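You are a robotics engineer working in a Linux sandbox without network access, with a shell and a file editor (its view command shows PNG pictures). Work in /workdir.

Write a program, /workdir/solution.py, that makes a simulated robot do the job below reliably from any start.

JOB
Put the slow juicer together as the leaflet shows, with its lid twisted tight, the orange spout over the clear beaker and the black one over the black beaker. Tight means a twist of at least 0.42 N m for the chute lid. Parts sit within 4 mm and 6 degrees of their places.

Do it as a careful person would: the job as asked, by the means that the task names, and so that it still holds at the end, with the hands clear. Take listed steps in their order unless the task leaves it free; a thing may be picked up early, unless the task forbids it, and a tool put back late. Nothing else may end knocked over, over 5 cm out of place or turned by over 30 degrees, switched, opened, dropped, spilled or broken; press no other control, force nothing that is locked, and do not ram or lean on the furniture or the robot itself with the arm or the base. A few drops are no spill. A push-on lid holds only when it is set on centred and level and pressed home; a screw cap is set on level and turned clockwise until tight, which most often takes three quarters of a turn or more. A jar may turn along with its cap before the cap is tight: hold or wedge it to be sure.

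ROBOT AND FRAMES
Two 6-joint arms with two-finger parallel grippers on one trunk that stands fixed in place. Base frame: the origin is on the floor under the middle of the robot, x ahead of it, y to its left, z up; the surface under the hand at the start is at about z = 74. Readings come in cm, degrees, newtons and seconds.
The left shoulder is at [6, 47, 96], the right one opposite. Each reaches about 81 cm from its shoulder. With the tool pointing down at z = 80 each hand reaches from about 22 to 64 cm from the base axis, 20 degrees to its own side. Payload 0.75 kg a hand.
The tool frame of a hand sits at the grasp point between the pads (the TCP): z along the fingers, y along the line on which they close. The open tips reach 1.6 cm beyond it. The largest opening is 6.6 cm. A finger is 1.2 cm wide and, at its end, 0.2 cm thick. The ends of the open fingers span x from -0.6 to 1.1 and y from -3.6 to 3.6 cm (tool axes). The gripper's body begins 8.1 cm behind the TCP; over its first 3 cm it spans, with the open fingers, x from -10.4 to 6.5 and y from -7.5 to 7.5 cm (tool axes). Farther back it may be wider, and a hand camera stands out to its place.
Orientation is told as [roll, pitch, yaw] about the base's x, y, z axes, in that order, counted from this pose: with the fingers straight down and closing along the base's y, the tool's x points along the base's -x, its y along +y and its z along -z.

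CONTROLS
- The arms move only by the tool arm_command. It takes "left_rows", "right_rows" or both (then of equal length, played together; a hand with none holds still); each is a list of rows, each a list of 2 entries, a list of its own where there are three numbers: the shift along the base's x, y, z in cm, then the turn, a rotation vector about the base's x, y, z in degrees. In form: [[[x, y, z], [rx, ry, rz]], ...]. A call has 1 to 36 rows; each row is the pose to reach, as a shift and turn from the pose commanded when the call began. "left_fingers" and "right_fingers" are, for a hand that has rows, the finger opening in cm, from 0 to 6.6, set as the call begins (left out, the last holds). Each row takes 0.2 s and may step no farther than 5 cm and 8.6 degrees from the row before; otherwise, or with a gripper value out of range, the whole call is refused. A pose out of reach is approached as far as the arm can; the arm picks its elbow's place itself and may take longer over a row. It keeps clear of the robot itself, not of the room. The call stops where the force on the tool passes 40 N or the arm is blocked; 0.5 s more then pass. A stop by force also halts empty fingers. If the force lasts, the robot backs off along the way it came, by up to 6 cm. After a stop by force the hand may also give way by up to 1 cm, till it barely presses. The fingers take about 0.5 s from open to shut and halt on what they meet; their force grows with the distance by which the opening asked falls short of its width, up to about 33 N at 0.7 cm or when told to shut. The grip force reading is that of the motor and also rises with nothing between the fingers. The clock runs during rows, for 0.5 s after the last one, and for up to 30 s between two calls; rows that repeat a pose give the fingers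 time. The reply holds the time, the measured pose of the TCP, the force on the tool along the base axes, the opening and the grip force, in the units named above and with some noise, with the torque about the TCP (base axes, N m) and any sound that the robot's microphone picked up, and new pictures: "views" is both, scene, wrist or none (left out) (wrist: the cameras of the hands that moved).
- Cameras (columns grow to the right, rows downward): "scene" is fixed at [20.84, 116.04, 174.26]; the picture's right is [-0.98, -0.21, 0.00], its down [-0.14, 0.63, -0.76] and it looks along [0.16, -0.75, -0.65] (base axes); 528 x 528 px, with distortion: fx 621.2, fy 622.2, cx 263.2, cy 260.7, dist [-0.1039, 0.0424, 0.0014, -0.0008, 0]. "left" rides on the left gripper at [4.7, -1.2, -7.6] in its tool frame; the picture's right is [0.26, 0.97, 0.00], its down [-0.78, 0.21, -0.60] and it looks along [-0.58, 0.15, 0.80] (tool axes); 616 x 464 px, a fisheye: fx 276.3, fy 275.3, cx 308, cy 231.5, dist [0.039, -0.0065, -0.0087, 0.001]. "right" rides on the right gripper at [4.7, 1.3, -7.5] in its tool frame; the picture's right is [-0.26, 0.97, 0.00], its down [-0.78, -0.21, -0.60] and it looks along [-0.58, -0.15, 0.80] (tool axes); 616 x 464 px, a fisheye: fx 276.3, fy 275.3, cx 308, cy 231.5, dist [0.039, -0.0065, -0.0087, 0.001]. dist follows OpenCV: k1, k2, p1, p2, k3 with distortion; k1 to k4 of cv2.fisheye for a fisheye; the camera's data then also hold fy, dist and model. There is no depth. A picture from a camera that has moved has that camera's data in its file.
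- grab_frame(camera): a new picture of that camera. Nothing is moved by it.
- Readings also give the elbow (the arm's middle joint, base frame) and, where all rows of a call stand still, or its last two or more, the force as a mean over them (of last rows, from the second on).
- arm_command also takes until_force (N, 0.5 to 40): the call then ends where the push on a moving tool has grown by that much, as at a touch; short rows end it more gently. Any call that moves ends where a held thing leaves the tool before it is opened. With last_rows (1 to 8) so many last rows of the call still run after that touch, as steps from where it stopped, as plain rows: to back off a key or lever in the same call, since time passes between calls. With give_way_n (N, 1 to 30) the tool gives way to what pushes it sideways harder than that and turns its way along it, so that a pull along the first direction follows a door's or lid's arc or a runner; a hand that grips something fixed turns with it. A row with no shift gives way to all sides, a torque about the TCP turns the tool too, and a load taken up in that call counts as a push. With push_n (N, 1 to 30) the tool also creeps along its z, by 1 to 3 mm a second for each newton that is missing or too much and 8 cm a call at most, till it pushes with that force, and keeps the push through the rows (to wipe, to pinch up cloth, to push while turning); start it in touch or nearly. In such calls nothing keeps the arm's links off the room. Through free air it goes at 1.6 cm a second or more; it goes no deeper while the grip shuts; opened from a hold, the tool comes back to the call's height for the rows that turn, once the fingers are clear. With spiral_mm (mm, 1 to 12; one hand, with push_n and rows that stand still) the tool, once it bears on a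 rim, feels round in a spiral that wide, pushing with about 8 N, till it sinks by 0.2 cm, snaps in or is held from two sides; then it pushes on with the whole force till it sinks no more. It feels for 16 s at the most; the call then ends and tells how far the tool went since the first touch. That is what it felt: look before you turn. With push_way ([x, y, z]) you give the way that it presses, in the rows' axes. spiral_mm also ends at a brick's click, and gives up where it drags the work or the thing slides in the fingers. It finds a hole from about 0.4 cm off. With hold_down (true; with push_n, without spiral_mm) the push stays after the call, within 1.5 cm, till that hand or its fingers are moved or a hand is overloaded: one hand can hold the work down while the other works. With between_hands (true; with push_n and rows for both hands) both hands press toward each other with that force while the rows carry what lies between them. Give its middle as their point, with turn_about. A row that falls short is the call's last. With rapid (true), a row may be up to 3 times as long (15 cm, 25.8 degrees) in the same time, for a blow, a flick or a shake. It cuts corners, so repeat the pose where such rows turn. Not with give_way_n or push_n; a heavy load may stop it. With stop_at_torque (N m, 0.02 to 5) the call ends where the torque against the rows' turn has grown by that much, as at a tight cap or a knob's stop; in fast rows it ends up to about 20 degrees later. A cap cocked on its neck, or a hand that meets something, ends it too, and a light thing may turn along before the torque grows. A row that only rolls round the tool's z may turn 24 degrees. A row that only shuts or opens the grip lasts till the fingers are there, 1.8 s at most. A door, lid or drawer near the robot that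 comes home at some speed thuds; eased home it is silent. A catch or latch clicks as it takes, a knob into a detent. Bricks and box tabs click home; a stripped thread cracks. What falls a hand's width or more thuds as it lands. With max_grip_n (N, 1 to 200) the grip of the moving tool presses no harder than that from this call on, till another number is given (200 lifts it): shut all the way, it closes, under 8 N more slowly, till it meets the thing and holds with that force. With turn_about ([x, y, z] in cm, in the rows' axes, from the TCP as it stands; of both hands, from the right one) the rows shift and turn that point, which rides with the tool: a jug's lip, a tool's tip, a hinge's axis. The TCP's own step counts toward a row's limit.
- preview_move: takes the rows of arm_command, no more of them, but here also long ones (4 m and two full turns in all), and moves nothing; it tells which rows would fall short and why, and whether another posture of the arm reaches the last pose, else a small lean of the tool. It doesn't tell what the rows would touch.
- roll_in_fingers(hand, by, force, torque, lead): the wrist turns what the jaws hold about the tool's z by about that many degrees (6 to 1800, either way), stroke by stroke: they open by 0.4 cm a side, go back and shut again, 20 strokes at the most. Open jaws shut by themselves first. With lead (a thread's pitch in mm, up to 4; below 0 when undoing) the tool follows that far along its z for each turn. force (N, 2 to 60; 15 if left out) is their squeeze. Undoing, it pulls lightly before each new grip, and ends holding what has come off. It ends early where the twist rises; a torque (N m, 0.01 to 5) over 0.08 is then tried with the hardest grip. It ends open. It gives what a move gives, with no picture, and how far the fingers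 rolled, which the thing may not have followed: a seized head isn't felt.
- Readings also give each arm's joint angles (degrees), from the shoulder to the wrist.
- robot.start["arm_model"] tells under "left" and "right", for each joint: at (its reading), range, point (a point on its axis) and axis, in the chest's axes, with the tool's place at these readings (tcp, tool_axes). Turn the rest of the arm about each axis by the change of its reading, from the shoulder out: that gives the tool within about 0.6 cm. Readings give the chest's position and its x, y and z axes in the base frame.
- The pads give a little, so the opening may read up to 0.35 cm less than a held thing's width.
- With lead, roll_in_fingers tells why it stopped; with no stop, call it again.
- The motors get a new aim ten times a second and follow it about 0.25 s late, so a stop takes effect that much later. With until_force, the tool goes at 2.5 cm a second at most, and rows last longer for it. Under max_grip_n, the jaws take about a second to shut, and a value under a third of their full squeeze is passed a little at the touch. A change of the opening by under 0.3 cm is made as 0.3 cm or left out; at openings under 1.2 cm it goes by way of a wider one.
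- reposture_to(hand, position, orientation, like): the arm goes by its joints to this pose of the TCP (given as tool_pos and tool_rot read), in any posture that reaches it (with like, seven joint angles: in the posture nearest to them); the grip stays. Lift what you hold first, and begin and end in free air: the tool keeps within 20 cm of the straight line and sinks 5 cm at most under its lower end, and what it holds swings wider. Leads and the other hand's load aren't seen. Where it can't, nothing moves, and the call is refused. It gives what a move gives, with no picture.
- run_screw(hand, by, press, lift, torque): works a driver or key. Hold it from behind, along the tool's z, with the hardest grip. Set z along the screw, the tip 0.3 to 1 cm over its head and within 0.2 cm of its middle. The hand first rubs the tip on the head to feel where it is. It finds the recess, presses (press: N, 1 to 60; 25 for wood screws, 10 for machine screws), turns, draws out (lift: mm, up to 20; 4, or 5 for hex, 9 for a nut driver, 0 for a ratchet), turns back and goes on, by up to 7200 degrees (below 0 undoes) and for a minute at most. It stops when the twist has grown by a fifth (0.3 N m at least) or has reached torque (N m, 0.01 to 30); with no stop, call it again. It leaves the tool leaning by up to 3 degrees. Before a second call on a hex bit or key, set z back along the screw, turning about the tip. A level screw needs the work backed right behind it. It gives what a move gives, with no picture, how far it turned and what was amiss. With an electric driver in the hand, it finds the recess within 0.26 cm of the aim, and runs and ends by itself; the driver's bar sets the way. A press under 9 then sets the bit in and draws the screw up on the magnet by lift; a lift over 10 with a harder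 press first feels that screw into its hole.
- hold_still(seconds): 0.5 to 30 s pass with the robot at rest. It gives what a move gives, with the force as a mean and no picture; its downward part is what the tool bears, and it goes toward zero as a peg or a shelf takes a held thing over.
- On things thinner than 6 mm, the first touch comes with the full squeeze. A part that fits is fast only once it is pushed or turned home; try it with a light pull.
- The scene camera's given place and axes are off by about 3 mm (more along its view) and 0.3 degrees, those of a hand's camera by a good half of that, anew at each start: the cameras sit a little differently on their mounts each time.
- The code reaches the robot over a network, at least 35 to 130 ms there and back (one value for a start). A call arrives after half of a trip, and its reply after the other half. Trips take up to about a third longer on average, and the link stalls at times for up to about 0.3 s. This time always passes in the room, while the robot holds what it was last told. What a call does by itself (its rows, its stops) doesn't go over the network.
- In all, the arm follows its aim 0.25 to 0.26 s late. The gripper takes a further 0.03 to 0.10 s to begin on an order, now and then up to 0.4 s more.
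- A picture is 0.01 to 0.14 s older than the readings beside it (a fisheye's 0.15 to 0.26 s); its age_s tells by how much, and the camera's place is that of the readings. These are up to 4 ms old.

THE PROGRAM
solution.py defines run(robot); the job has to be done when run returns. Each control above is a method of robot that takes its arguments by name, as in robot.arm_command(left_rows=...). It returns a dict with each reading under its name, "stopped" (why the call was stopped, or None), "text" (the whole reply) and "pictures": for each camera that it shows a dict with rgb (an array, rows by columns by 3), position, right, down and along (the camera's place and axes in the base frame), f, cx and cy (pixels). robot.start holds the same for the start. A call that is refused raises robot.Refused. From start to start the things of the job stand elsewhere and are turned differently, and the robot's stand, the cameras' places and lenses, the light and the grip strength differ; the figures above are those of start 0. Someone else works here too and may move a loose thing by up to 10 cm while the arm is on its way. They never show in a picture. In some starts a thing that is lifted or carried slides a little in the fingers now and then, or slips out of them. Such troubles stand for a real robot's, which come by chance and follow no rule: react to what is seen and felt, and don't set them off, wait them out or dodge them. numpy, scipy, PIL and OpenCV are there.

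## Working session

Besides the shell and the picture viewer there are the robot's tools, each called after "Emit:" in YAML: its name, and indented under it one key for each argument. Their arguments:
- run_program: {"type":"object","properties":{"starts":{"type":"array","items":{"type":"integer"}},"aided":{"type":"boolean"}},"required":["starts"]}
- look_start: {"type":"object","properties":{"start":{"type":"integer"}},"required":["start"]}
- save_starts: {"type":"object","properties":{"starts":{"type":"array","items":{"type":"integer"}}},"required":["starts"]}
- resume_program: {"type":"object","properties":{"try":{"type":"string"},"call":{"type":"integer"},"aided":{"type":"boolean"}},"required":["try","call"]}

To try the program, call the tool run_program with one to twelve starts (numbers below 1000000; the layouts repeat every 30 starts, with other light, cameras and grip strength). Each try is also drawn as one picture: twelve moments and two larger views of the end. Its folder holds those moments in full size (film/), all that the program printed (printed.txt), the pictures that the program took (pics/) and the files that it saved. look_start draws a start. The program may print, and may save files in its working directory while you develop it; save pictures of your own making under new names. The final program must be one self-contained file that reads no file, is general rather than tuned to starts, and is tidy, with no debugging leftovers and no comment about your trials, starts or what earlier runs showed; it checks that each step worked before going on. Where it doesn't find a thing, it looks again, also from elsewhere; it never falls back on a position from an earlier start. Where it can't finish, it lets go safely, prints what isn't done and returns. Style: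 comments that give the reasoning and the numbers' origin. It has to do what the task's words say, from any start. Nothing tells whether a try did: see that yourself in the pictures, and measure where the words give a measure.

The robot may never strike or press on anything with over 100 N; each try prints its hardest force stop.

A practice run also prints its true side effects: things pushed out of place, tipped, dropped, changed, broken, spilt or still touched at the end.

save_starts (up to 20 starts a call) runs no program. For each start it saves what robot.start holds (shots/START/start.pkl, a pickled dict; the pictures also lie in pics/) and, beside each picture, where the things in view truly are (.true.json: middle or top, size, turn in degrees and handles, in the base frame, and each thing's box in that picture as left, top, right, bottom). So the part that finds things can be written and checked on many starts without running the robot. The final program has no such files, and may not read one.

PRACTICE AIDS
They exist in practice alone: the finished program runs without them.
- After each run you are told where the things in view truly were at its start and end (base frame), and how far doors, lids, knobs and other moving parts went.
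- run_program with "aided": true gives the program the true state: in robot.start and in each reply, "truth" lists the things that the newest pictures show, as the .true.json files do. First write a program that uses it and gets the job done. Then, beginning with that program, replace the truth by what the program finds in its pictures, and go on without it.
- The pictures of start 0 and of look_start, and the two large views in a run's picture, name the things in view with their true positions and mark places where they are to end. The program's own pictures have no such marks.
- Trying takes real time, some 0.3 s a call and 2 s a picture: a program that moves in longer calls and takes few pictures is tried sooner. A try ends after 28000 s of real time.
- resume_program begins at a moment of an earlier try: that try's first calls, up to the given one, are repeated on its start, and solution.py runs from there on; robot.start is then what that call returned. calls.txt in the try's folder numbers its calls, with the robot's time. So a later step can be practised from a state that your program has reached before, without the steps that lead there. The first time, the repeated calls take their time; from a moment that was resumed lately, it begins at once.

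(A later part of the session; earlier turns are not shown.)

```bash
cd /workdir; cat src/b_arm.py; cat t22.py; cat t20.py; grep -n "down\|Trying\|== \|STOP" runs/033_start124/log.txt | cut -c1-250 | head -50
```

```text
# ---------------------------------------------------------------- the arms

# Links as robot.start["arm_model"] gives them with all joints at zero.
UPPER_ARM = np.array([5.95, 0.0, 30.0])
FOREARM = 30.0
HAND = 20.0
JOINTS = [0, 1, 3, 4, 5, 6]  # the third of the seven readings is a fixed joint
STIFFNESS = np.array([1.4, 3.5, 3.5, 1.2, 1.4, 0.5])  # N m a degree, from the force readings
MATTERS = np.array([0.07, 0.07, 0.25, 0.7, 0.7, 1.2])  # errors of a pose that weigh alike
OPEN = 6.6


class Arm:
    """One arm in terms of its readings: kinematics, and rows that allow for friction."""

    def __init__(self, robot, side):
        self.robot, self.side = robot, side
        self.sign = -1 if side == "left" else 1  # the arms' roll joints are mirrored
        model = robot.start["arm_model"][side]
        self.shoulder = np.add(model["point"][1], robot.start["chest position"])
        self.limits = np.array(model["range"])[JOINTS]
        # By how much the command leads the joints: to cross their play, and to press.
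        self.lag, self.strain = np.zeros(6), np.zeros(6)
        self.read(robot.start)
        picture = robot.start["pictures"][side]
        self.mount = inverse(self.forward(self.q)) @ camera_pose(picture)

    def read(self, reply):
        """Takes the joints from the tool's pose, which is read more finely than they are."""
        axes = Rotation.from_euler("xyz", reply[self.side + "_tool_rot"], degrees=True)
        tool = pose(reply[self.side + "_tool_pos"], axes.as_matrix() @ TOOL_DOWN)
        coarse = np.array(reply[self.side + "_joint angles"])[JOINTS]
        fine = self.backward(tool)
        self.q = fine if fine is not None and np.abs(fine - coarse).max() < 2 else coarse
        self.width = reply[self.side + "_width"]
        self.squeeze = reply[self.side + "_finger_force"]
        self.force = np.array(reply[self.side + "_wrist_force"])
        self.torque = np.array(reply[self.side + "_torque"])

    def links(self, q):
        """Elbow, wrist and the tool's axes."""
        swing = about_z(self.sign * q[0])
        elbow = self.shoulder + swing @ about_y(q[1]) @ UPPER_ARM
        fore = swing @ about_y(q[1] + q[2])
        axes = fore @ about_z(self.sign * q[3]) @ about_y(q[4]) @ about_z(self.sign * q[5])
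        return elbow, elbow + FOREARM * fore[:, 2], axes

    def forward(self, q):
        _, wrist, axes = self.links(q)
        return pose(wrist + HAND * axes[:, 2], axes)

    def backward(self, tool):
        """Joints for a pose, elbow up and wrist bent down as at the start; None if too far."""
        wrist = tool[:3, 3] - HAND * tool[:3, 2] - self.shoulder
        upper, reach = np.linalg.norm(UPPER_ARM), np.linalg.norm(wrist)
        if not 5 < reach < upper + FOREARM:
            return None
        crank = np.degrees(np.arctan2(UPPER_ARM[0], UPPER_ARM[2]))
        bend = np.degrees(np.arccos((reach**2 - upper**2 - FOREARM**2) / (2 * upper * FOREARM)))
        rise = np.degrees(np.arccos((reach**2 + upper**2 - FOREARM**2) / (2 * upper * reach)))
        pitch = np.degrees(np.arctan2(np.hypot(wrist[0], wrist[1]), wrist[2])) - rise - crank
        m = (about_z(heading(wrist)) @ about_y(pitch + bend + crank)).T @ tool[:3, :3]
        return np.array([self.sign * heading(wrist), pitch, bend + crank,
                         self.sign * heading(m[:2, 2]), lean(m),
                         self.sign * heading([-m[2, 0], m[2, 1]])])

    def room(self, q):
        """Degrees left to the nearest limit. The arm is stretched at an elbow of 11, and
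        the wrist's two rolls fall into one line at a bend of 0: both count as limits."""
        if q is None:
            return -90.0
        return min((q - self.limits[:, 0]).min() - 3, (self.limits[:, 1] - q).min() - 3,
                   q[2] - 30, 160 - q[2], q[4] - 10, 125 - abs(q[3]))

    @staticmethod
    def levers(q):
        """Level lever arms (m) with which the arm's weight loads its three pitch joints."""
        a = np.radians(q)
        upper = 0.0595 * np.cos(a[1]) + 0.3 * np.sin(a[1])
        fore = 0.3 * np.sin(a[1] + a[2])
        hand = 0.2 * (np.sin(a[1] + a[2]) * np.cos(a[4])
                      + np.cos(a[1] + a[2]) * np.sin(a[4]) * np.cos(a[3]))
        return np.array([0, upper + 0.6 * fore + 0.25 * hand, fore + 0.4 * hand, 0, hand, 0])

    def sticking(self, q):
        """A joint stands still until its command leads it by this much: half the play that
        shows in the readings when it reverses, which grows with its load."""
        return abs(self.levers(q)) * [0, 1.5, 1.0, 0, 0, 0] + [0.25, 0.25, 0.14, 0.18, 0.11, 0.25]

    def command(self, q, lag):
        """The command that holds the joints at q: they sag by some degrees per m of lever."""
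        return q + lag - self.levers(q) * [0, 3.7, 2.1, 0, 1.2, 0]

    def paced(self, postures):
        """Rows through postures: well within a row's limits, and gentle at both ends."""
        fine = np.vstack([np.linspace(a, b, 12, endpoint=False)
                          for a, b in zip(postures, postures[1:])] + [postures[-1]])
        tools = [self.forward(q) for q in fine]
        steps = np.array([step_of(inverse(a) @ b) for a, b in zip(tools, tools[1:])])
        rows = np.r_[0, np.cumsum(np.max([np.linalg.norm(steps[:, :3], axis=1) / 3.3,
                                          np.linalg.norm(steps[:, 3:], axis=1) / 6.5,
                                          np.abs(np.diff(fine, axis=0)).max(1) / 8], axis=0))]
        pace = np.r_[0.4, np.ones(int(rows[-1])), 0.6, 0.25]
        marks = np.cumsum(pace) / pace.sum() * rows[-1]
        return list(np.array([np.interp(marks, rows, joint) for joint in fine.T]).T)

    def short_step(self, goal, point):
        """Joints that bring a point of the tool to where it is at the goal's joints. A joint
        that has to cross its play lands badly, so others stand in for it where they can."""
        def at(q):
            tool = self.forward(q)
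            return np.r_[apply(tool, point), turn_of(tool[:3, :3] @ end[:3, :3].T)] / MATTERS

        end = self.forward(goal)
        want = at(goal) - at(self.q)
        rates = np.transpose([at(goal + small) - at(goal) for small in 0.1 * np.eye(6)]) / 0.1
        best, play = (np.inf, goal), self.sticking(goal)
        for used in itertools.product((0, 1), repeat=6):
            moves = rates * used
            step = np.linalg.solve(moves.T @ moves + 0.05 * np.eye(6), moves.T @ want)
            doubt = (0.25 * abs(np.sign(step) * play - self.lag)
                     + 0.15 * np.minimum(abs(step), 0.6))
            error = ((moves @ step - want) ** 2).sum() + ((moves * doubt) ** 2).sum()
            best = min(best, (error, self.q + step), key=lambda pair: pair[0])
        return best[1]

    def give(self, q, press):
        """The lead of the commands with which the tool presses straight down with a force."""
        sink = [self.forward(q)[2, 3] - self.forward(q + small)[2, 3] for small in 0.1 * np.eye(6)]
        return press * np.degrees(sink) / 10 / STIFFNESS

    def commands(self, path, lead, press):
        """Commanded poses along a path of joints, the present one first, and the leads at its
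        end. Each joint's command leads it across its play; the strain changes by at most 1.5
        degrees a row. A row that this makes too long is divided."""
        poses = [self.forward(self.command(self.q, self.lag + self.strain))]
        lag, strain, before = self.lag, self.strain, self.q
        for count, q in enumerate(itertools.chain(path, itertools.repeat(path[-1]))):
            change = self.give(q, press) - strain
            if count >= len(path) and abs(change).max() < 0.01:
                return poses, lag, strain
            strain = strain + change / max(abs(change).max() / 1.5, 1)
            aim = np.sign(q - before) * self.sticking(q)
            lag = lag + (aim - lag) * lead * np.minimum(np.abs(q - before) / 0.03, 1)
            step = step_of(inverse(poses[-1]) @ self.forward(self.command(q, lag + strain)))
            rows = int(max(np.linalg.norm(step[:3]) / 4.8, np.linalg.norm(step[3:]) / 8.3)) + 1
            poses += [poses[-1] @ nudge(step * (k + 1) / rows) for k in range(rows)]
            before = q

    def follow(self, path, fingers=None, lead=1.0, press=0, touching=False, **options):
        """Plays a path of joints, a row each. Gives the reason if it was stopped."""
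        was, restarted = self.q, False
        poses, lag, strain = self.commands(path, lead, press)
        if fingers is not None:
            options[self.side + "_fingers"] = float(fingers)
        for first in range(0, len(poses) - 1, 36):
            begin, *ends = poses[first:first + 37]
            options[self.side + "_rows"] = [
                [(end - begin)[:3, 3].tolist(), turn_of(end @ inverse(begin)).tolist()]
                for end in ends]
            try:
                reply = self.robot.arm_command(**options)
            except self.robot.Refused as refusal:
                return str(refusal)
            self.read(reply)
            if reply["stopped"] or any("out of reach" in key for key in reply):
                # The robot then takes the measured pose for its command.
                self.lag, self.strain, restarted = np.zeros(6), np.zeros(6), True
            if reply["stopped"]:
                return reply["stopped"]
        if restarted:
            return "it fell short" if abs(path[-1] - self.q).max() > 10 else None
        # A joint that moved is near the end of its play, whatever the model says; one that
        # stayed behind has taken up that much more of it.
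        leading, play = lag + path[-1] - self.q, self.sticking(self.q)
        moved = (((self.q - was) * np.sign(lag) > 0.15)
                 | (abs(path[-1] - self.q) < 0.5 * np.ptp(path, axis=0)))
        self.lag = np.clip(np.where(moved, 0.7 * np.sign(lag) * play + 0.3 * leading, leading),
                           -play - 0.3, play + 0.3)
        # Up to 4 mm beyond that is the model's error, which the next step takes up. More is a
        # touch: the next step must not add to it, or the push would grow and grow.
        beyond = self.forward(self.q + leading - self.lag) - self.forward(self.q)
        touched = press or (touching and np.linalg.norm(beyond[:3, 3]) > 0.4)
        self.strain = strain + (leading - self.lag if touched else 0)
        return None

    def wait(self, seconds):
        self.read(self.robot.hold_still(seconds=seconds))
from replay import *
import itertools
Lk,W,a,v=load('runs/033_start124/look117.pkl'); th=W.things['seal']; W.read(v,th); P=Planner(W); th.grip=GRIPS['seal']
holds,_=P.as_held(th); hold=holds[0][2]
print('hold tilt',180-lean(hold),'tips',[apply(hold,finger_sections(a.width,s,np.array([1.7]))[0])[:,2].round(2) for s in(-1,1)])
print('seat',P.costs(th,holds,P.seat(th),True).min())
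for spot in itertools.islice(P.free_spots(th),5):
    print(spot[:2,3],[P.costs(th,holds,shifted(spot,r*UP),False).min().round(1) for r in (0,0.5,1,2)])
import glob,re,sys
import numpy as np
part=sys.argv[1]
for d in sorted(sum([glob.glob('runs/%s_start*'%r) for r in sys.argv[2:]],[])):
    L=open(d+'/log.txt').read().split('\n'); cur=None
    for i,l in enumerate(L):
        if l.startswith('== ['): cur=l.split(']')[1].split(':')[0].strip(); head=l.split(':')[1][:22] if ':' in l else ''; spot='lean' in l
        if cur==part and not spot and ' down ' in l:
            steps=l.split(') ',1)[1].split(' F ')[0].split()
            e=re.search(r'err (\[.*?\])',L[i-1])
            if part=='seal': print(d[5:].replace('_start',':'),head,e and e.group(1),' '.join(steps[:5]))
            else: print(d[5:].replace('_start',':'),head,' '.join(steps[-2:]),end=' ')
        if cur==part and part!='seal' and 'SEATED' in l: print(l.split('off')[1].split('yaw')[0], l.split('true')[1].split('yaw')[0])
9:== [25] pulp beaker: left tilt 20 az -169>-69 cost 1.6 
15:   [52] down (0, 0) 0.2(-1,-1,-1|3) 0.1(-1,-0,-5|9) 0.1(-1,1,-10|15) F [-13.60  16.20  14.70]
18:== [57] juice beaker: right tilt 20 az 150>89 cost 2.0 
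24:   [80] down (0, 0) 0.5(1,1,1|2) 0.1(-0,1,-1|4) 0.1(-1,0,-6|12) 0.1(-1,-0,-10|22) F [-8.50 -9.00 21.80]
27:== [85] seal: left tilt 38 az -100>-59 cost 2.0 
33:   [115] down (0, 0) 4.3(-1,1,-4|0) 3.7(0,2,-3|0) 3.5(-1,2,-7|4) 2.9(-1,2,-6|3) 2.8(-1,2,-10|8) F [-10.00  14.20   7.70]
35:Trying again: the seal has swung in the fingers
36:== no leg for seal [[ 0.06 -0.30  0.95]
38:Trying again: no hand can bring the seal to its place
39:== no leg for seal [[ 0.06 -0.30  0.95]
41:Trying again: no hand can bring the seal to its place
42:== no leg for seal [[ 0.06 -0.29  0.95]
44:Trying again: no hand can bring the seal to its place
45:== no leg for seal [[ 0.06 -0.29  0.95]
47:Trying again: no hand can bring the seal to its place
48:== no leg for seal [[ 0.06 -0.29  0.95]
50:Trying again: no hand can bring the seal to its place
51:== no leg for seal [[ 0.06 -0.29  0.95]
53:Trying again: no hand can bring the seal to its place
54:== no leg for seal [[ 0.06 -0.29  0.95]
56:Trying again: no hand can bring the seal to its place
57:== no leg for seal [[ 0.06 -0.29  0.96]
59:Trying again: no hand can bring the seal to its place
60:== no leg for seal [[ 0.06 -0.29  0.96]
62:Trying again: no hand can bring the seal to its place
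64:  [131] STOPPED stopped in row 1 (left hand): the force on the tool changed by as much as was asked; the commanded pose now lies on the row's line, as far along as the tool got
```

```bash
cd /workdir; export OMP_NUM_THREADS=1; python t20.py seal 027 028 029 030 031 033 2>/dev/null | cut -c1-200 | tail -70; python t22.py; sed -n 27,34p runs/033_start124/log.txt | cut -c1-250; grep -n "seal" -A9 runs/033_start122/log.txt | cut -c1-220 | sed -n 1,40p
```

```text
027:78  left tilt 20 az 119>- [ 0.10  0.01 -0.09] 4.4(-1,0,-4|0) 3.5(-1,0,-1|-1) 2.9(-1,-0,-0|-1) 2.5(-1,-1,-2|0) 1.3(0,-0,4|2)
027:80  left tilt 20 az 79>-3 [ 0.08 -0.02 -0.09] 4.0(1,-0,1|3) 3.5(-0,0,-0|3) 3.0(-0,0,-0|3) 2.5(0,-0,-1|3) 1.8(-0,0,-0|4)
027:81  left tilt 30 az -149> [ 0.05 -0.08 -0.06] 4.1(-1,-0,-2|0) 3.5(-1,-0,-1|0) 3.2(-2,1,-4|2) 2.2(0,0,1|1) 1.7(0,-0,0|1)
027:82  left tilt 20 az -100> [ 0.06  0.03 -0.13] 3.8(0,0,0|4) 3.3(0,-0,-1|4) 2.7(-1,-1,1|3) 2.2(-0,-0,0|4) 1.7(0,1,-1|4)
027:83  left tilt 10 az -169> [ 0.01  0.02 -0.03] 4.0(-1,0,-1|4) 3.3(1,-1,1|2) 2.8(1,-1,0|1) 2.3(-1,0,-1|2) 1.7(-0,-0,-0|3)
027:84  left tilt 20 az -10>- [ 0.07 -0.07 -0.04] 4.3(0,0,-3|2) 3.6(-1,1,-1|4) 2.8(-0,-0,1|2) 2.2(-0,-0,2|3) 2.0(-0,-0,-2|3)
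027:85  left tilt 20 az -50>- [ 0.04 -0.02 -0.07] 3.6(1,-0,-1|1) 3.2(-1,1,-2|4) 2.4(-0,1,0|3) 1.8(-0,0,1|2) 1.2(-0,0,1|2)
027:86  left tilt 20 az 29>-4 [ 0.05 -0.07 -0.11] 3.8(-1,-0,-0|2) 3.4(0,-0,-2|3) 2.8(-1,-1,-0|3) 2.2(-0,-0,-0|3) 1.7(0,0,-1|3)
027:87  left tilt 38 az 89>-2 [-0.13  0.06  0.04] 3.8(0,1,-3|2) 3.0(1,-1,-0|1) 2.1(1,0,3|2) 2.1(0,0,-2|5) 1.8(-1,1,-5|7)
027:87  left tilt 38 az 89>-2 [ 0.19 -0.03 -0.10] 2.8(-1,-0,-6|-4) 1.8(-0,-0,-2|3) 1.3(-0,0,-2|4) 0.6(-0,-0,0|4) 0.1(-0,-1,-1|4)
027:88  left tilt 30 az -149> [ 0.15 -0.13 -0.20] 3.9(0,-0,0|1) 3.5(-1,0,-2|4) 2.8(-0,1,-1|3) 2.2(-0,0,-0|3) 1.9(-0,0,-2|3)
027:89  left tilt 20 az 79>-3 [ 0.05 -0.04 -0.07] 3.9(1,1,-1|1) 3.3(1,-1,-1|2) 2.7(-1,-1,-1|1) 2.2(-0,1,-1|3) 1.7(-1,-0,-1|3)
029:80  left tilt 20 az 79>-3 [ 0.14 -0.08 -0.15] 3.8(1,-1,0|2) 3.4(-1,0,-1|3) 2.8(-0,0,-0|3) 2.3(-0,-0,-0|2) 1.6(-0,0,1|2)
030:80  left tilt 20 az 79>-3 [ 0.07 -0.03 -0.04] 3.9(-2,1,-1|3) 3.3(0,-0,-1|2) 2.7(0,-0,-1|3) 2.2(0,-0,-1|3) 1.6(0,-0,-1|5)
031:100  left tilt 10 az -130> [-0.04  0.08 -0.03] 4.0(-0,0,1|3) 3.5(-1,-0,-1|3) 3.0(-1,0,-1|3) 2.3(1,-1,1|1) 1.9(0,0,-1|3)
031:109  left tilt 20 az 140>- [ 0.05 -0.02 -0.04] 3.7(0,1,0|1) 3.5(-1,1,-3|4) 2.6(0,0,-0|3) 2.0(-0,-0,0|2) 1.5(1,0,-0|2)
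031:90  left tilt 30 az 49>-3 [ 0.13 -0.05 -0.07] 4.1(0,-1,-1|2) 3.4(-0,-0,1|3) 3.1(-1,1,-2|2) 2.4(-0,-0,-1|4) 2.0(-0,-0,-2|4)
031:91  left tilt 30 az -149> [ 0.10  0.08 -0.11] 3.7(1,-1,1|1) 3.5(-0,0,-2|4) 2.8(-1,-0,-0|3) 2.2(-1,-1,-0|2) 1.5(0,-0,1|3)
031:92  left tilt 20 az -110> [-0.01  0.04  0.00] 4.1(-0,0,-1|3) 3.3(1,-0,1|2) 2.8(0,1,0|3) 2.2(-0,1,0|3) 1.8(0,0,-1|3)
031:93  left tilt 30 az -80>0 [ 0.03  0.05 -0.12] 3.9(1,0,-0|2) 3.5(-0,1,-3|4) 2.4(-0,-1,3|2) 2.2(-0,0,-0|4) 1.9(-1,0,-3|6)
031:94  left tilt 38 az -100> [ 0.11 -0.08 -0.08] 3.7(-1,0,-3|2) 3.1(-1,2,-3|3) 2.5(-2,1,-2|2) 2.1(-1,1,-4|3) 1.2(-1,1,-0|3)
031:95  left tilt 30 az -150> [ 0.13  0.01 -0.19] 4.0(1,0,-1|1) 3.5(-0,0,-2|3) 2.6(-1,-0,2|3) 2.4(-1,0,-2|2) 1.9(-0,0,-3|2)
031:96  left tilt 20 az 89>-3 [ 0.11 -0.03 -0.05] 4.1(-0,0,-1|3) 3.6(0,1,-1|4) 2.9(-0,1,-0|3) 2.1(1,-0,2|0) 2.0(-1,0,-2|3)
031:97  left tilt 30 az 99>-1 [ 0.07 -0.02 -0.09] 4.0(0,-0,-1|2) 3.6(0,0,-2|2) 2.9(-0,1,-0|3) 2.0(0,-0,3|2) 1.9(0,-0,-2|0)
031:98  left tilt 20 az 129>- [ 0.01  0.03 -0.05] 4.0(-0,-1,0|1) 3.5(0,-1,-0|1) 2.8(-0,-0,1|2) 2.5(-0,-0,-1|2) 2.3(-1,0,-5|5)
031:99  left tilt 20 az -170> [ 0.07 -0.08 -0.09] 3.6(1,-1,3|0) 3.6(-2,1,-2|2) 2.8(-0,1,-0|3) 2.5(-0,0,-2|3) 1.9(-0,0,-2|2)
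033:114  left tilt 20 az -10>- [ 0.02 -0.03 -0.03] 4.1(-0,1,-1|3) 3.6(-1,-0,-1|3) 3.0(0,1,-0|3) 2.2(0,-1,2|4) 1.8(1,0,0|3)
033:115  left tilt 20 az -50>- [ 0.06 -0.04 -0.00] 3.6(-0,-0,-1|2) 2.9(-0,-1,1|-0) 2.5(-1,1,-0|2) 2.1(-1,1,-2|4) 1.5(-1,0,-1|2)
033:116  left tilt 20 az 29>-4 [ 0.03 -0.03 -0.14] 4.0(-0,1,-1|4) 3.4(0,-0,-0|3) 2.9(-0,1,-0|4) 2.3(0,0,0|3) 1.8(0,0,-1|4)
033:117  left tilt 38 az 89>-2 [-0.00 -0.02 -0.00] 4.0(1,-0,0|3) 3.4(0,0,1|3) 2.9(0,-0,1|1) 2.8(-0,0,-4|3) 2.3(-1,1,-5|8)
033:118  left tilt 30 az -150> [ 0.10 -0.13 -0.18] 3.6(-1,1,-2|2) 3.0(-1,1,-2|2) 2.4(-1,0,-1|2) 1.8(-1,0,-1|3) 1.2(-1,0,-0|4)
033:119  left tilt 20 az 79>-3 [ 0.00  0.04 -0.05] 3.4(0,-1,2|0) 3.0(-0,1,-0|1) 2.5(-0,-0,-0|0) 2.2(-1,1,-3|5) 1.7(-2,1,-4|7)
033:120  left tilt 30 az 49>-3 [ 0.09 -0.10 -0.09] 4.0(1,1,0|3) 3.5(0,-0,-1|1) 2.9(-0,0,-0|4) 2.4(0,-0,-1|2) 1.8(-0,-1,-0|3)
033:121  left tilt 30 az -150> [ 0.04  0.08 -0.14] 4.0(-0,1,-0|2) 3.5(0,0,-0|3) 3.0(0,-0,-1|3) 2.4(0,-1,-0|3) 1.7(0,0,1|3)
033:122  left tilt 10 az -29>- None 4.1(1,-0,-2|-1) 3.6(-1,0,-3|0) 3.5(-2,1,-7|4) 2.9(-2,2,-7|10)
033:122  left tilt 10 az -34>- [-0.15  0.15 -2.71] 3.5(-0,1,-1|2) 2.9(-0,-1,-0|2) 2.3(1,-0,0|2) 1.8(-0,1,-0|0) 1.3(-0,0,-1|3)
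033:122  left tilt 20 az -150> [-0.00  0.01 -0.07] 3.7(1,-1,-2|1) 2.9(1,-1,1|1) 2.4(0,-1,0|1) 2.2(-0,0,-3|4) 1.2(-1,1,1|3)
033:123  left tilt 30 az -80>0 [ 0.07 -0.02 -0.06] 3.8(-0,0,-0|3) 3.3(1,-0,0|2) 2.7(-0,-1,-0|2) 2.2(-0,1,-1|4) 1.7(1,-0,-0|3)
033:124  left tilt 38 az -100> [ 0.04 -0.10 -0.09] 4.3(-1,1,-4|0) 3.7(0,2,-3|0) 3.5(-1,2,-7|4) 2.9(-1,2,-6|3) 2.8(-1,2,-10|8)
033:125  left tilt 30 az -150> [ 0.07  0.05 -0.02] 4.0(-0,-0,1|2) 3.3(0,-1,2|1) 3.3(-1,1,-3|4) 2.5(-0,-1,-1|3) 1.8(-0,-1,1|2)
hold tilt 55.06933207708829 tips [array([0.91, 0.92, 0.17, 0.18]), array([ 0.67,  0.65, -0.07, -0.08])]
seat inf
[29.80 -5.20] [np.float64(inf), np.float64(inf), np.float64(inf), np.float64(inf)]
[35.80 -3.40] [np.float64(inf), np.float64(inf), np.float64(inf), np.float64(inf)]
[26.20  0.20] [np.float64(inf), np.float64(inf), np.float64(inf), np.float64(inf)]
[30.40 18.80] [np.float64(inf), np.float64(5.5), np.float64(4.4), np.float64(4.3)]
[35.80 -9.40] [np.float64(inf), np.float64(inf), np.float64(inf), np.float64(10.2)]
== [85] seal: left tilt 38 az -100>-59 cost 2.0 
  [89] t140 look l:base88/78 pulp88/72 seal92/97 | rel [ 7.05 40.91  0.50] lean 0.0 err [-0.05  0.01 -0.05] truelean 0
  [92] t143 look l:base97/90 pulp98/83 seal92/95 | rel [ 7.06 40.91  0.50] lean 0.0 err [-0.04  0.01 -0.05] truelean 0
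  [98] t152 look l:base98/92 pulp100/88 seal92/88 | rel [ 6.93 40.84  3.68] lean 0.6 err [-0.07 -0.16 -0.07] truelean 0 w2.82
  [101] t160 look l:base94/93 pulp64/72 juic86/86 seal94/92 | rel [-3.80  1.12 16.97] lean 0.5 err [ 0.10 -0.08 -0.08] truelean 1 w2.82
  [104] t164 look l:base91/93 juic78/76 seal92/88 | rel [ 0.04  0.00 15.46] lean 0.5 err [ 0.04 -0.10 -0.09] truelean 1 w2.82
   [115] down (0, 0) 4.3(-1,1,-4|0) 3.7(0,2,-3|0) 3.5(-1,2,-7|4) 2.9(-1,2,-6|3) 2.8(-1,2,-10|8) F [-10.00  14.20   7.70]
  [117] t176 look l:base91/91 seal74/70 | rel [-0.19  0.39 13.10] lean 17.5 err [-0.19  0.39  0.25] truelean 15 w2.92
27:== [85] seal: left tilt 20 az -110>-29 cost 1.4 
28:  [89] t135 look l:base90/83 pulp99/84 seal94/95 | rel [-4.53 39.40  0.51] lean 0.0 err [-0.13  0.10 -0.04] truelean 0
29:  [92] t138 look l:pulp88/88 seal98/96 | rel [-9.38 33.07  0.51] lean 0.0 err [-0.08 -0.03 -0.04] truelean 0
30:Trying again: the seal has moved
31:== [95] seal: left tilt 10 az -29>-40 cost 4.0 
32:  [98] t148 look l:seal98/98 | rel [-9.38 33.11  0.51] lean 0.0 err [-0.08  0.01 -0.04] truelean 0
33:  [101] t152 look l:seal91/92 | rel [-9.39 33.13  0.51] lean 0.0 err [-0.09  0.03 -0.04] truelean 0
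34:  [108] t160 look l:seal90/90 | rel [-9.35 33.30  3.54] lean 0.9 err [-0.05  0.10 -0.11] truelean 0 w2.85
35:  [111] t168 look l:base88/92 pulp83/83 juic72/74 seal90/86 | rel [-0.27 -0.14 17.02] lean 1.4 err [ 0.03 -0.04 -0.03] truelean 2 w2.85
36:  [114] t171 look l:base89/88 pulp80/77 juic84/86 seal94/90 | rel [ 0.03 -0.07 15.55] lean 0.5 err [ 0.03  0.03 -0.10] truelean 1 w2.85
37-  [125] STOPPED stopped in row 1 (left hand): the held thing left the tool; the commanded pose is now the measured one
38-   [125] down (0, 0) 4.1(1,-0,-2|-1) 3.6(-1,0,-3|0) 3.5(-2,1,-7|4) 2.9(-2,2,-7|10) F [-6.30  5.60 -1.00]
39-Trying again: the left hand did not get there: stopped in row 1 (left hand): the held thing left the tool; the commanded pose is now the measured one
40:== [129] seal: left tilt 10 az -34>-36 cost 1.6 
41-  [131] t188 look l:base89/90 pulp81/81 juic85/85 | rel [-0.25  0.35 15.87] lean 2.7 err [-0.25  0.25 -2.68] truelean 30 w2.47
42-  [134] t192 look l:base92/94 pulp79/76 juic82/77 | rel [-0.45  0.45 18.54] lean 3.3 err [-0.15  0.15 -2.71] truelean 30 w2.47
43-   [145] down (0, 0) 3.5(-0,1,-1|2) 2.9(-0,-1,-0|2) 2.3(1,-0,0|2) 1.8(-0,1,-0|0) 1.3(-0,0,-1|3) 0.6(-0,-1,0|3) 0.0(0,-1,1|2) -0.3(-0,0,-2|7) -0.3(-0,0,-7|16) -0.3(-1,0,-12|26) F [-10.70  15.00  25.80]
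44-  [146] STOPPED stopped in row 1 (left hand): the force on the tool passed its limit at 42 N (the readings are from after the stop); the commanded pose is now the measured one
45:Trying again: the seal does not show in the hand
46:  [153] t217 look l:base95/92 pulp90/82 juic92/82 seal100/98 | rel [-17.60  -0.57   0.51] lean 0.0 err [-0.00 -0.07 -0.04] truelean 0
47:== [153] seal: left tilt 20 az -150>-29 cost 1.2 
48:  [156] t223 look l:seal100/98 | rel [-17.61  -0.52   0.51] lean 0.0 err [-0.01 -0.02 -0.04] truelean 0
49:  [159] t227 look l:seal98/100 | rel [-17.62  -0.55   0.51] lean 0.0 err [-0.02 -0.05 -0.04] truelean 0
50:  [165] t235 look l:seal100/98 | rel [-17.51  -0.54   3.65] lean 0.5 err [-0.11  0.06 -0.10] truelean 0 w2.81
51:  [168] t243 look l:base95/97 pulp73/75 juic81/78 seal91/89 | rel [-4.16 -1.23 16.95] lean 0.2 err [ 0.04  0.07 -0.10] truelean 1 w2.81
52:  [171] t246 look l:base93/91 pulp76/76 juic75/76 seal94/94 | rel [ 0.10  0.11 15.58] lean 0.2 err [-0.00  0.01 -0.07] truelean 1 w2.81
53-   [186] down (0, 0) 3.7(1,-1,-2|1) 2.9(1,-1,1|1) 2.4(0,-1,0|1) 2.2(-0,0,-3|4) 1.2(-1,1,1|3) 1.0(-1,1,-3|3) 0.7(-1,1,-5|5) -0.0(-1,1,-3|7) -0.1(-1,1,-8|12) F [-6.30  6.70 12.10]
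54:  [191] t264 look l:base91/90 pulp72/74 juic75/70 seal96/94 | rel [ 0.03 -0.05 10.02] lean 0.1 err [ 0.03  0.05 -0.03] truelean 0
55:   SEATED seal off [0.04 0.02 0.01] lean 0.1 yaw -150.3 | true [53.0, 7.9, 84.0] tilt 0 yaw 106.0
56-== [191] chamber: left tilt 20 az -27>-40 cost 1.2 
57-  [194] t270 look l:base93/98 cham88/86 | rel [-1.40 26.22  3.74] lean 0.2 err [-0.00  0.12 -0.01] truelean 0 yaw -78.1/-78.0
58-  [197] t273 look l:cham92/90 | rel [-1.38 26.18  3.73] lean 0.2 err [ 0.02  0.08 -0.02] truelean 0 yaw -78.3/-78.0
59-  [202] t278 look l:base93/82 pulp90/89 cham87/89 | rel [-1.05 26.04  6.49] lean 0.1 err [ 0.05  0.04 -0.06] truelean 1 yaw -74.0/-73.0 w0.38
60-  [205] t283 look l:base66/65 cham74/76 | rel [-4.41 -0.35 20.08] lean 0.4 err [-0.01  0.05 -0.07] truelean 0 yaw -89.9/-90.0 w0.38
61-  [208] t287 look l:cham82/78 | rel [ 0.22  0.18 18.94] lean 0.1 err [ 0.02 -0.02 -0.01] truelean 0 yaw -89.4/-89.0 w0.38
62-   [219] down (0, 0) 3.6(1,0,3|2) 3.6(-0,-0,-2|1) 2.7(0,-1,1|1) 2.3(0,-1,-0|-0) 1.4(-0,-0,3|1) 1.3(2,-0,-1|-2) 0.8(-3,0,-2|2) 0.8(-2,-0,-7|2) 0.1(-3,0,-5|10) -0.0(-3,0,-9|8) F [-5.50  4.40  8.10]
63:  [224] t301 look l:base72/60 seal90/96 cham81/81 | rel [ 0.16 -0.04 13.22] lean 0.1 err [-0.04 -0.04 -0.03] truelean 0 yaw -90.2/-90.0
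64-   SEATED chamber off [0.03 0.14 0.00] lean 0.3 yaw -0.2 | true [53.2, 8.0, 87.2] tilt 0 yaw -90.0
65-== [224] cage: right tilt 51 az 110>60 cost 3.9 
66-  [228] t313 look r:base92/82 cham93/83 juic87/78 cage87/80 | rel [  2.28 -29.87   3.18] lean 0.0 err [-0.02  0.03 -0.07] truelean 0
```

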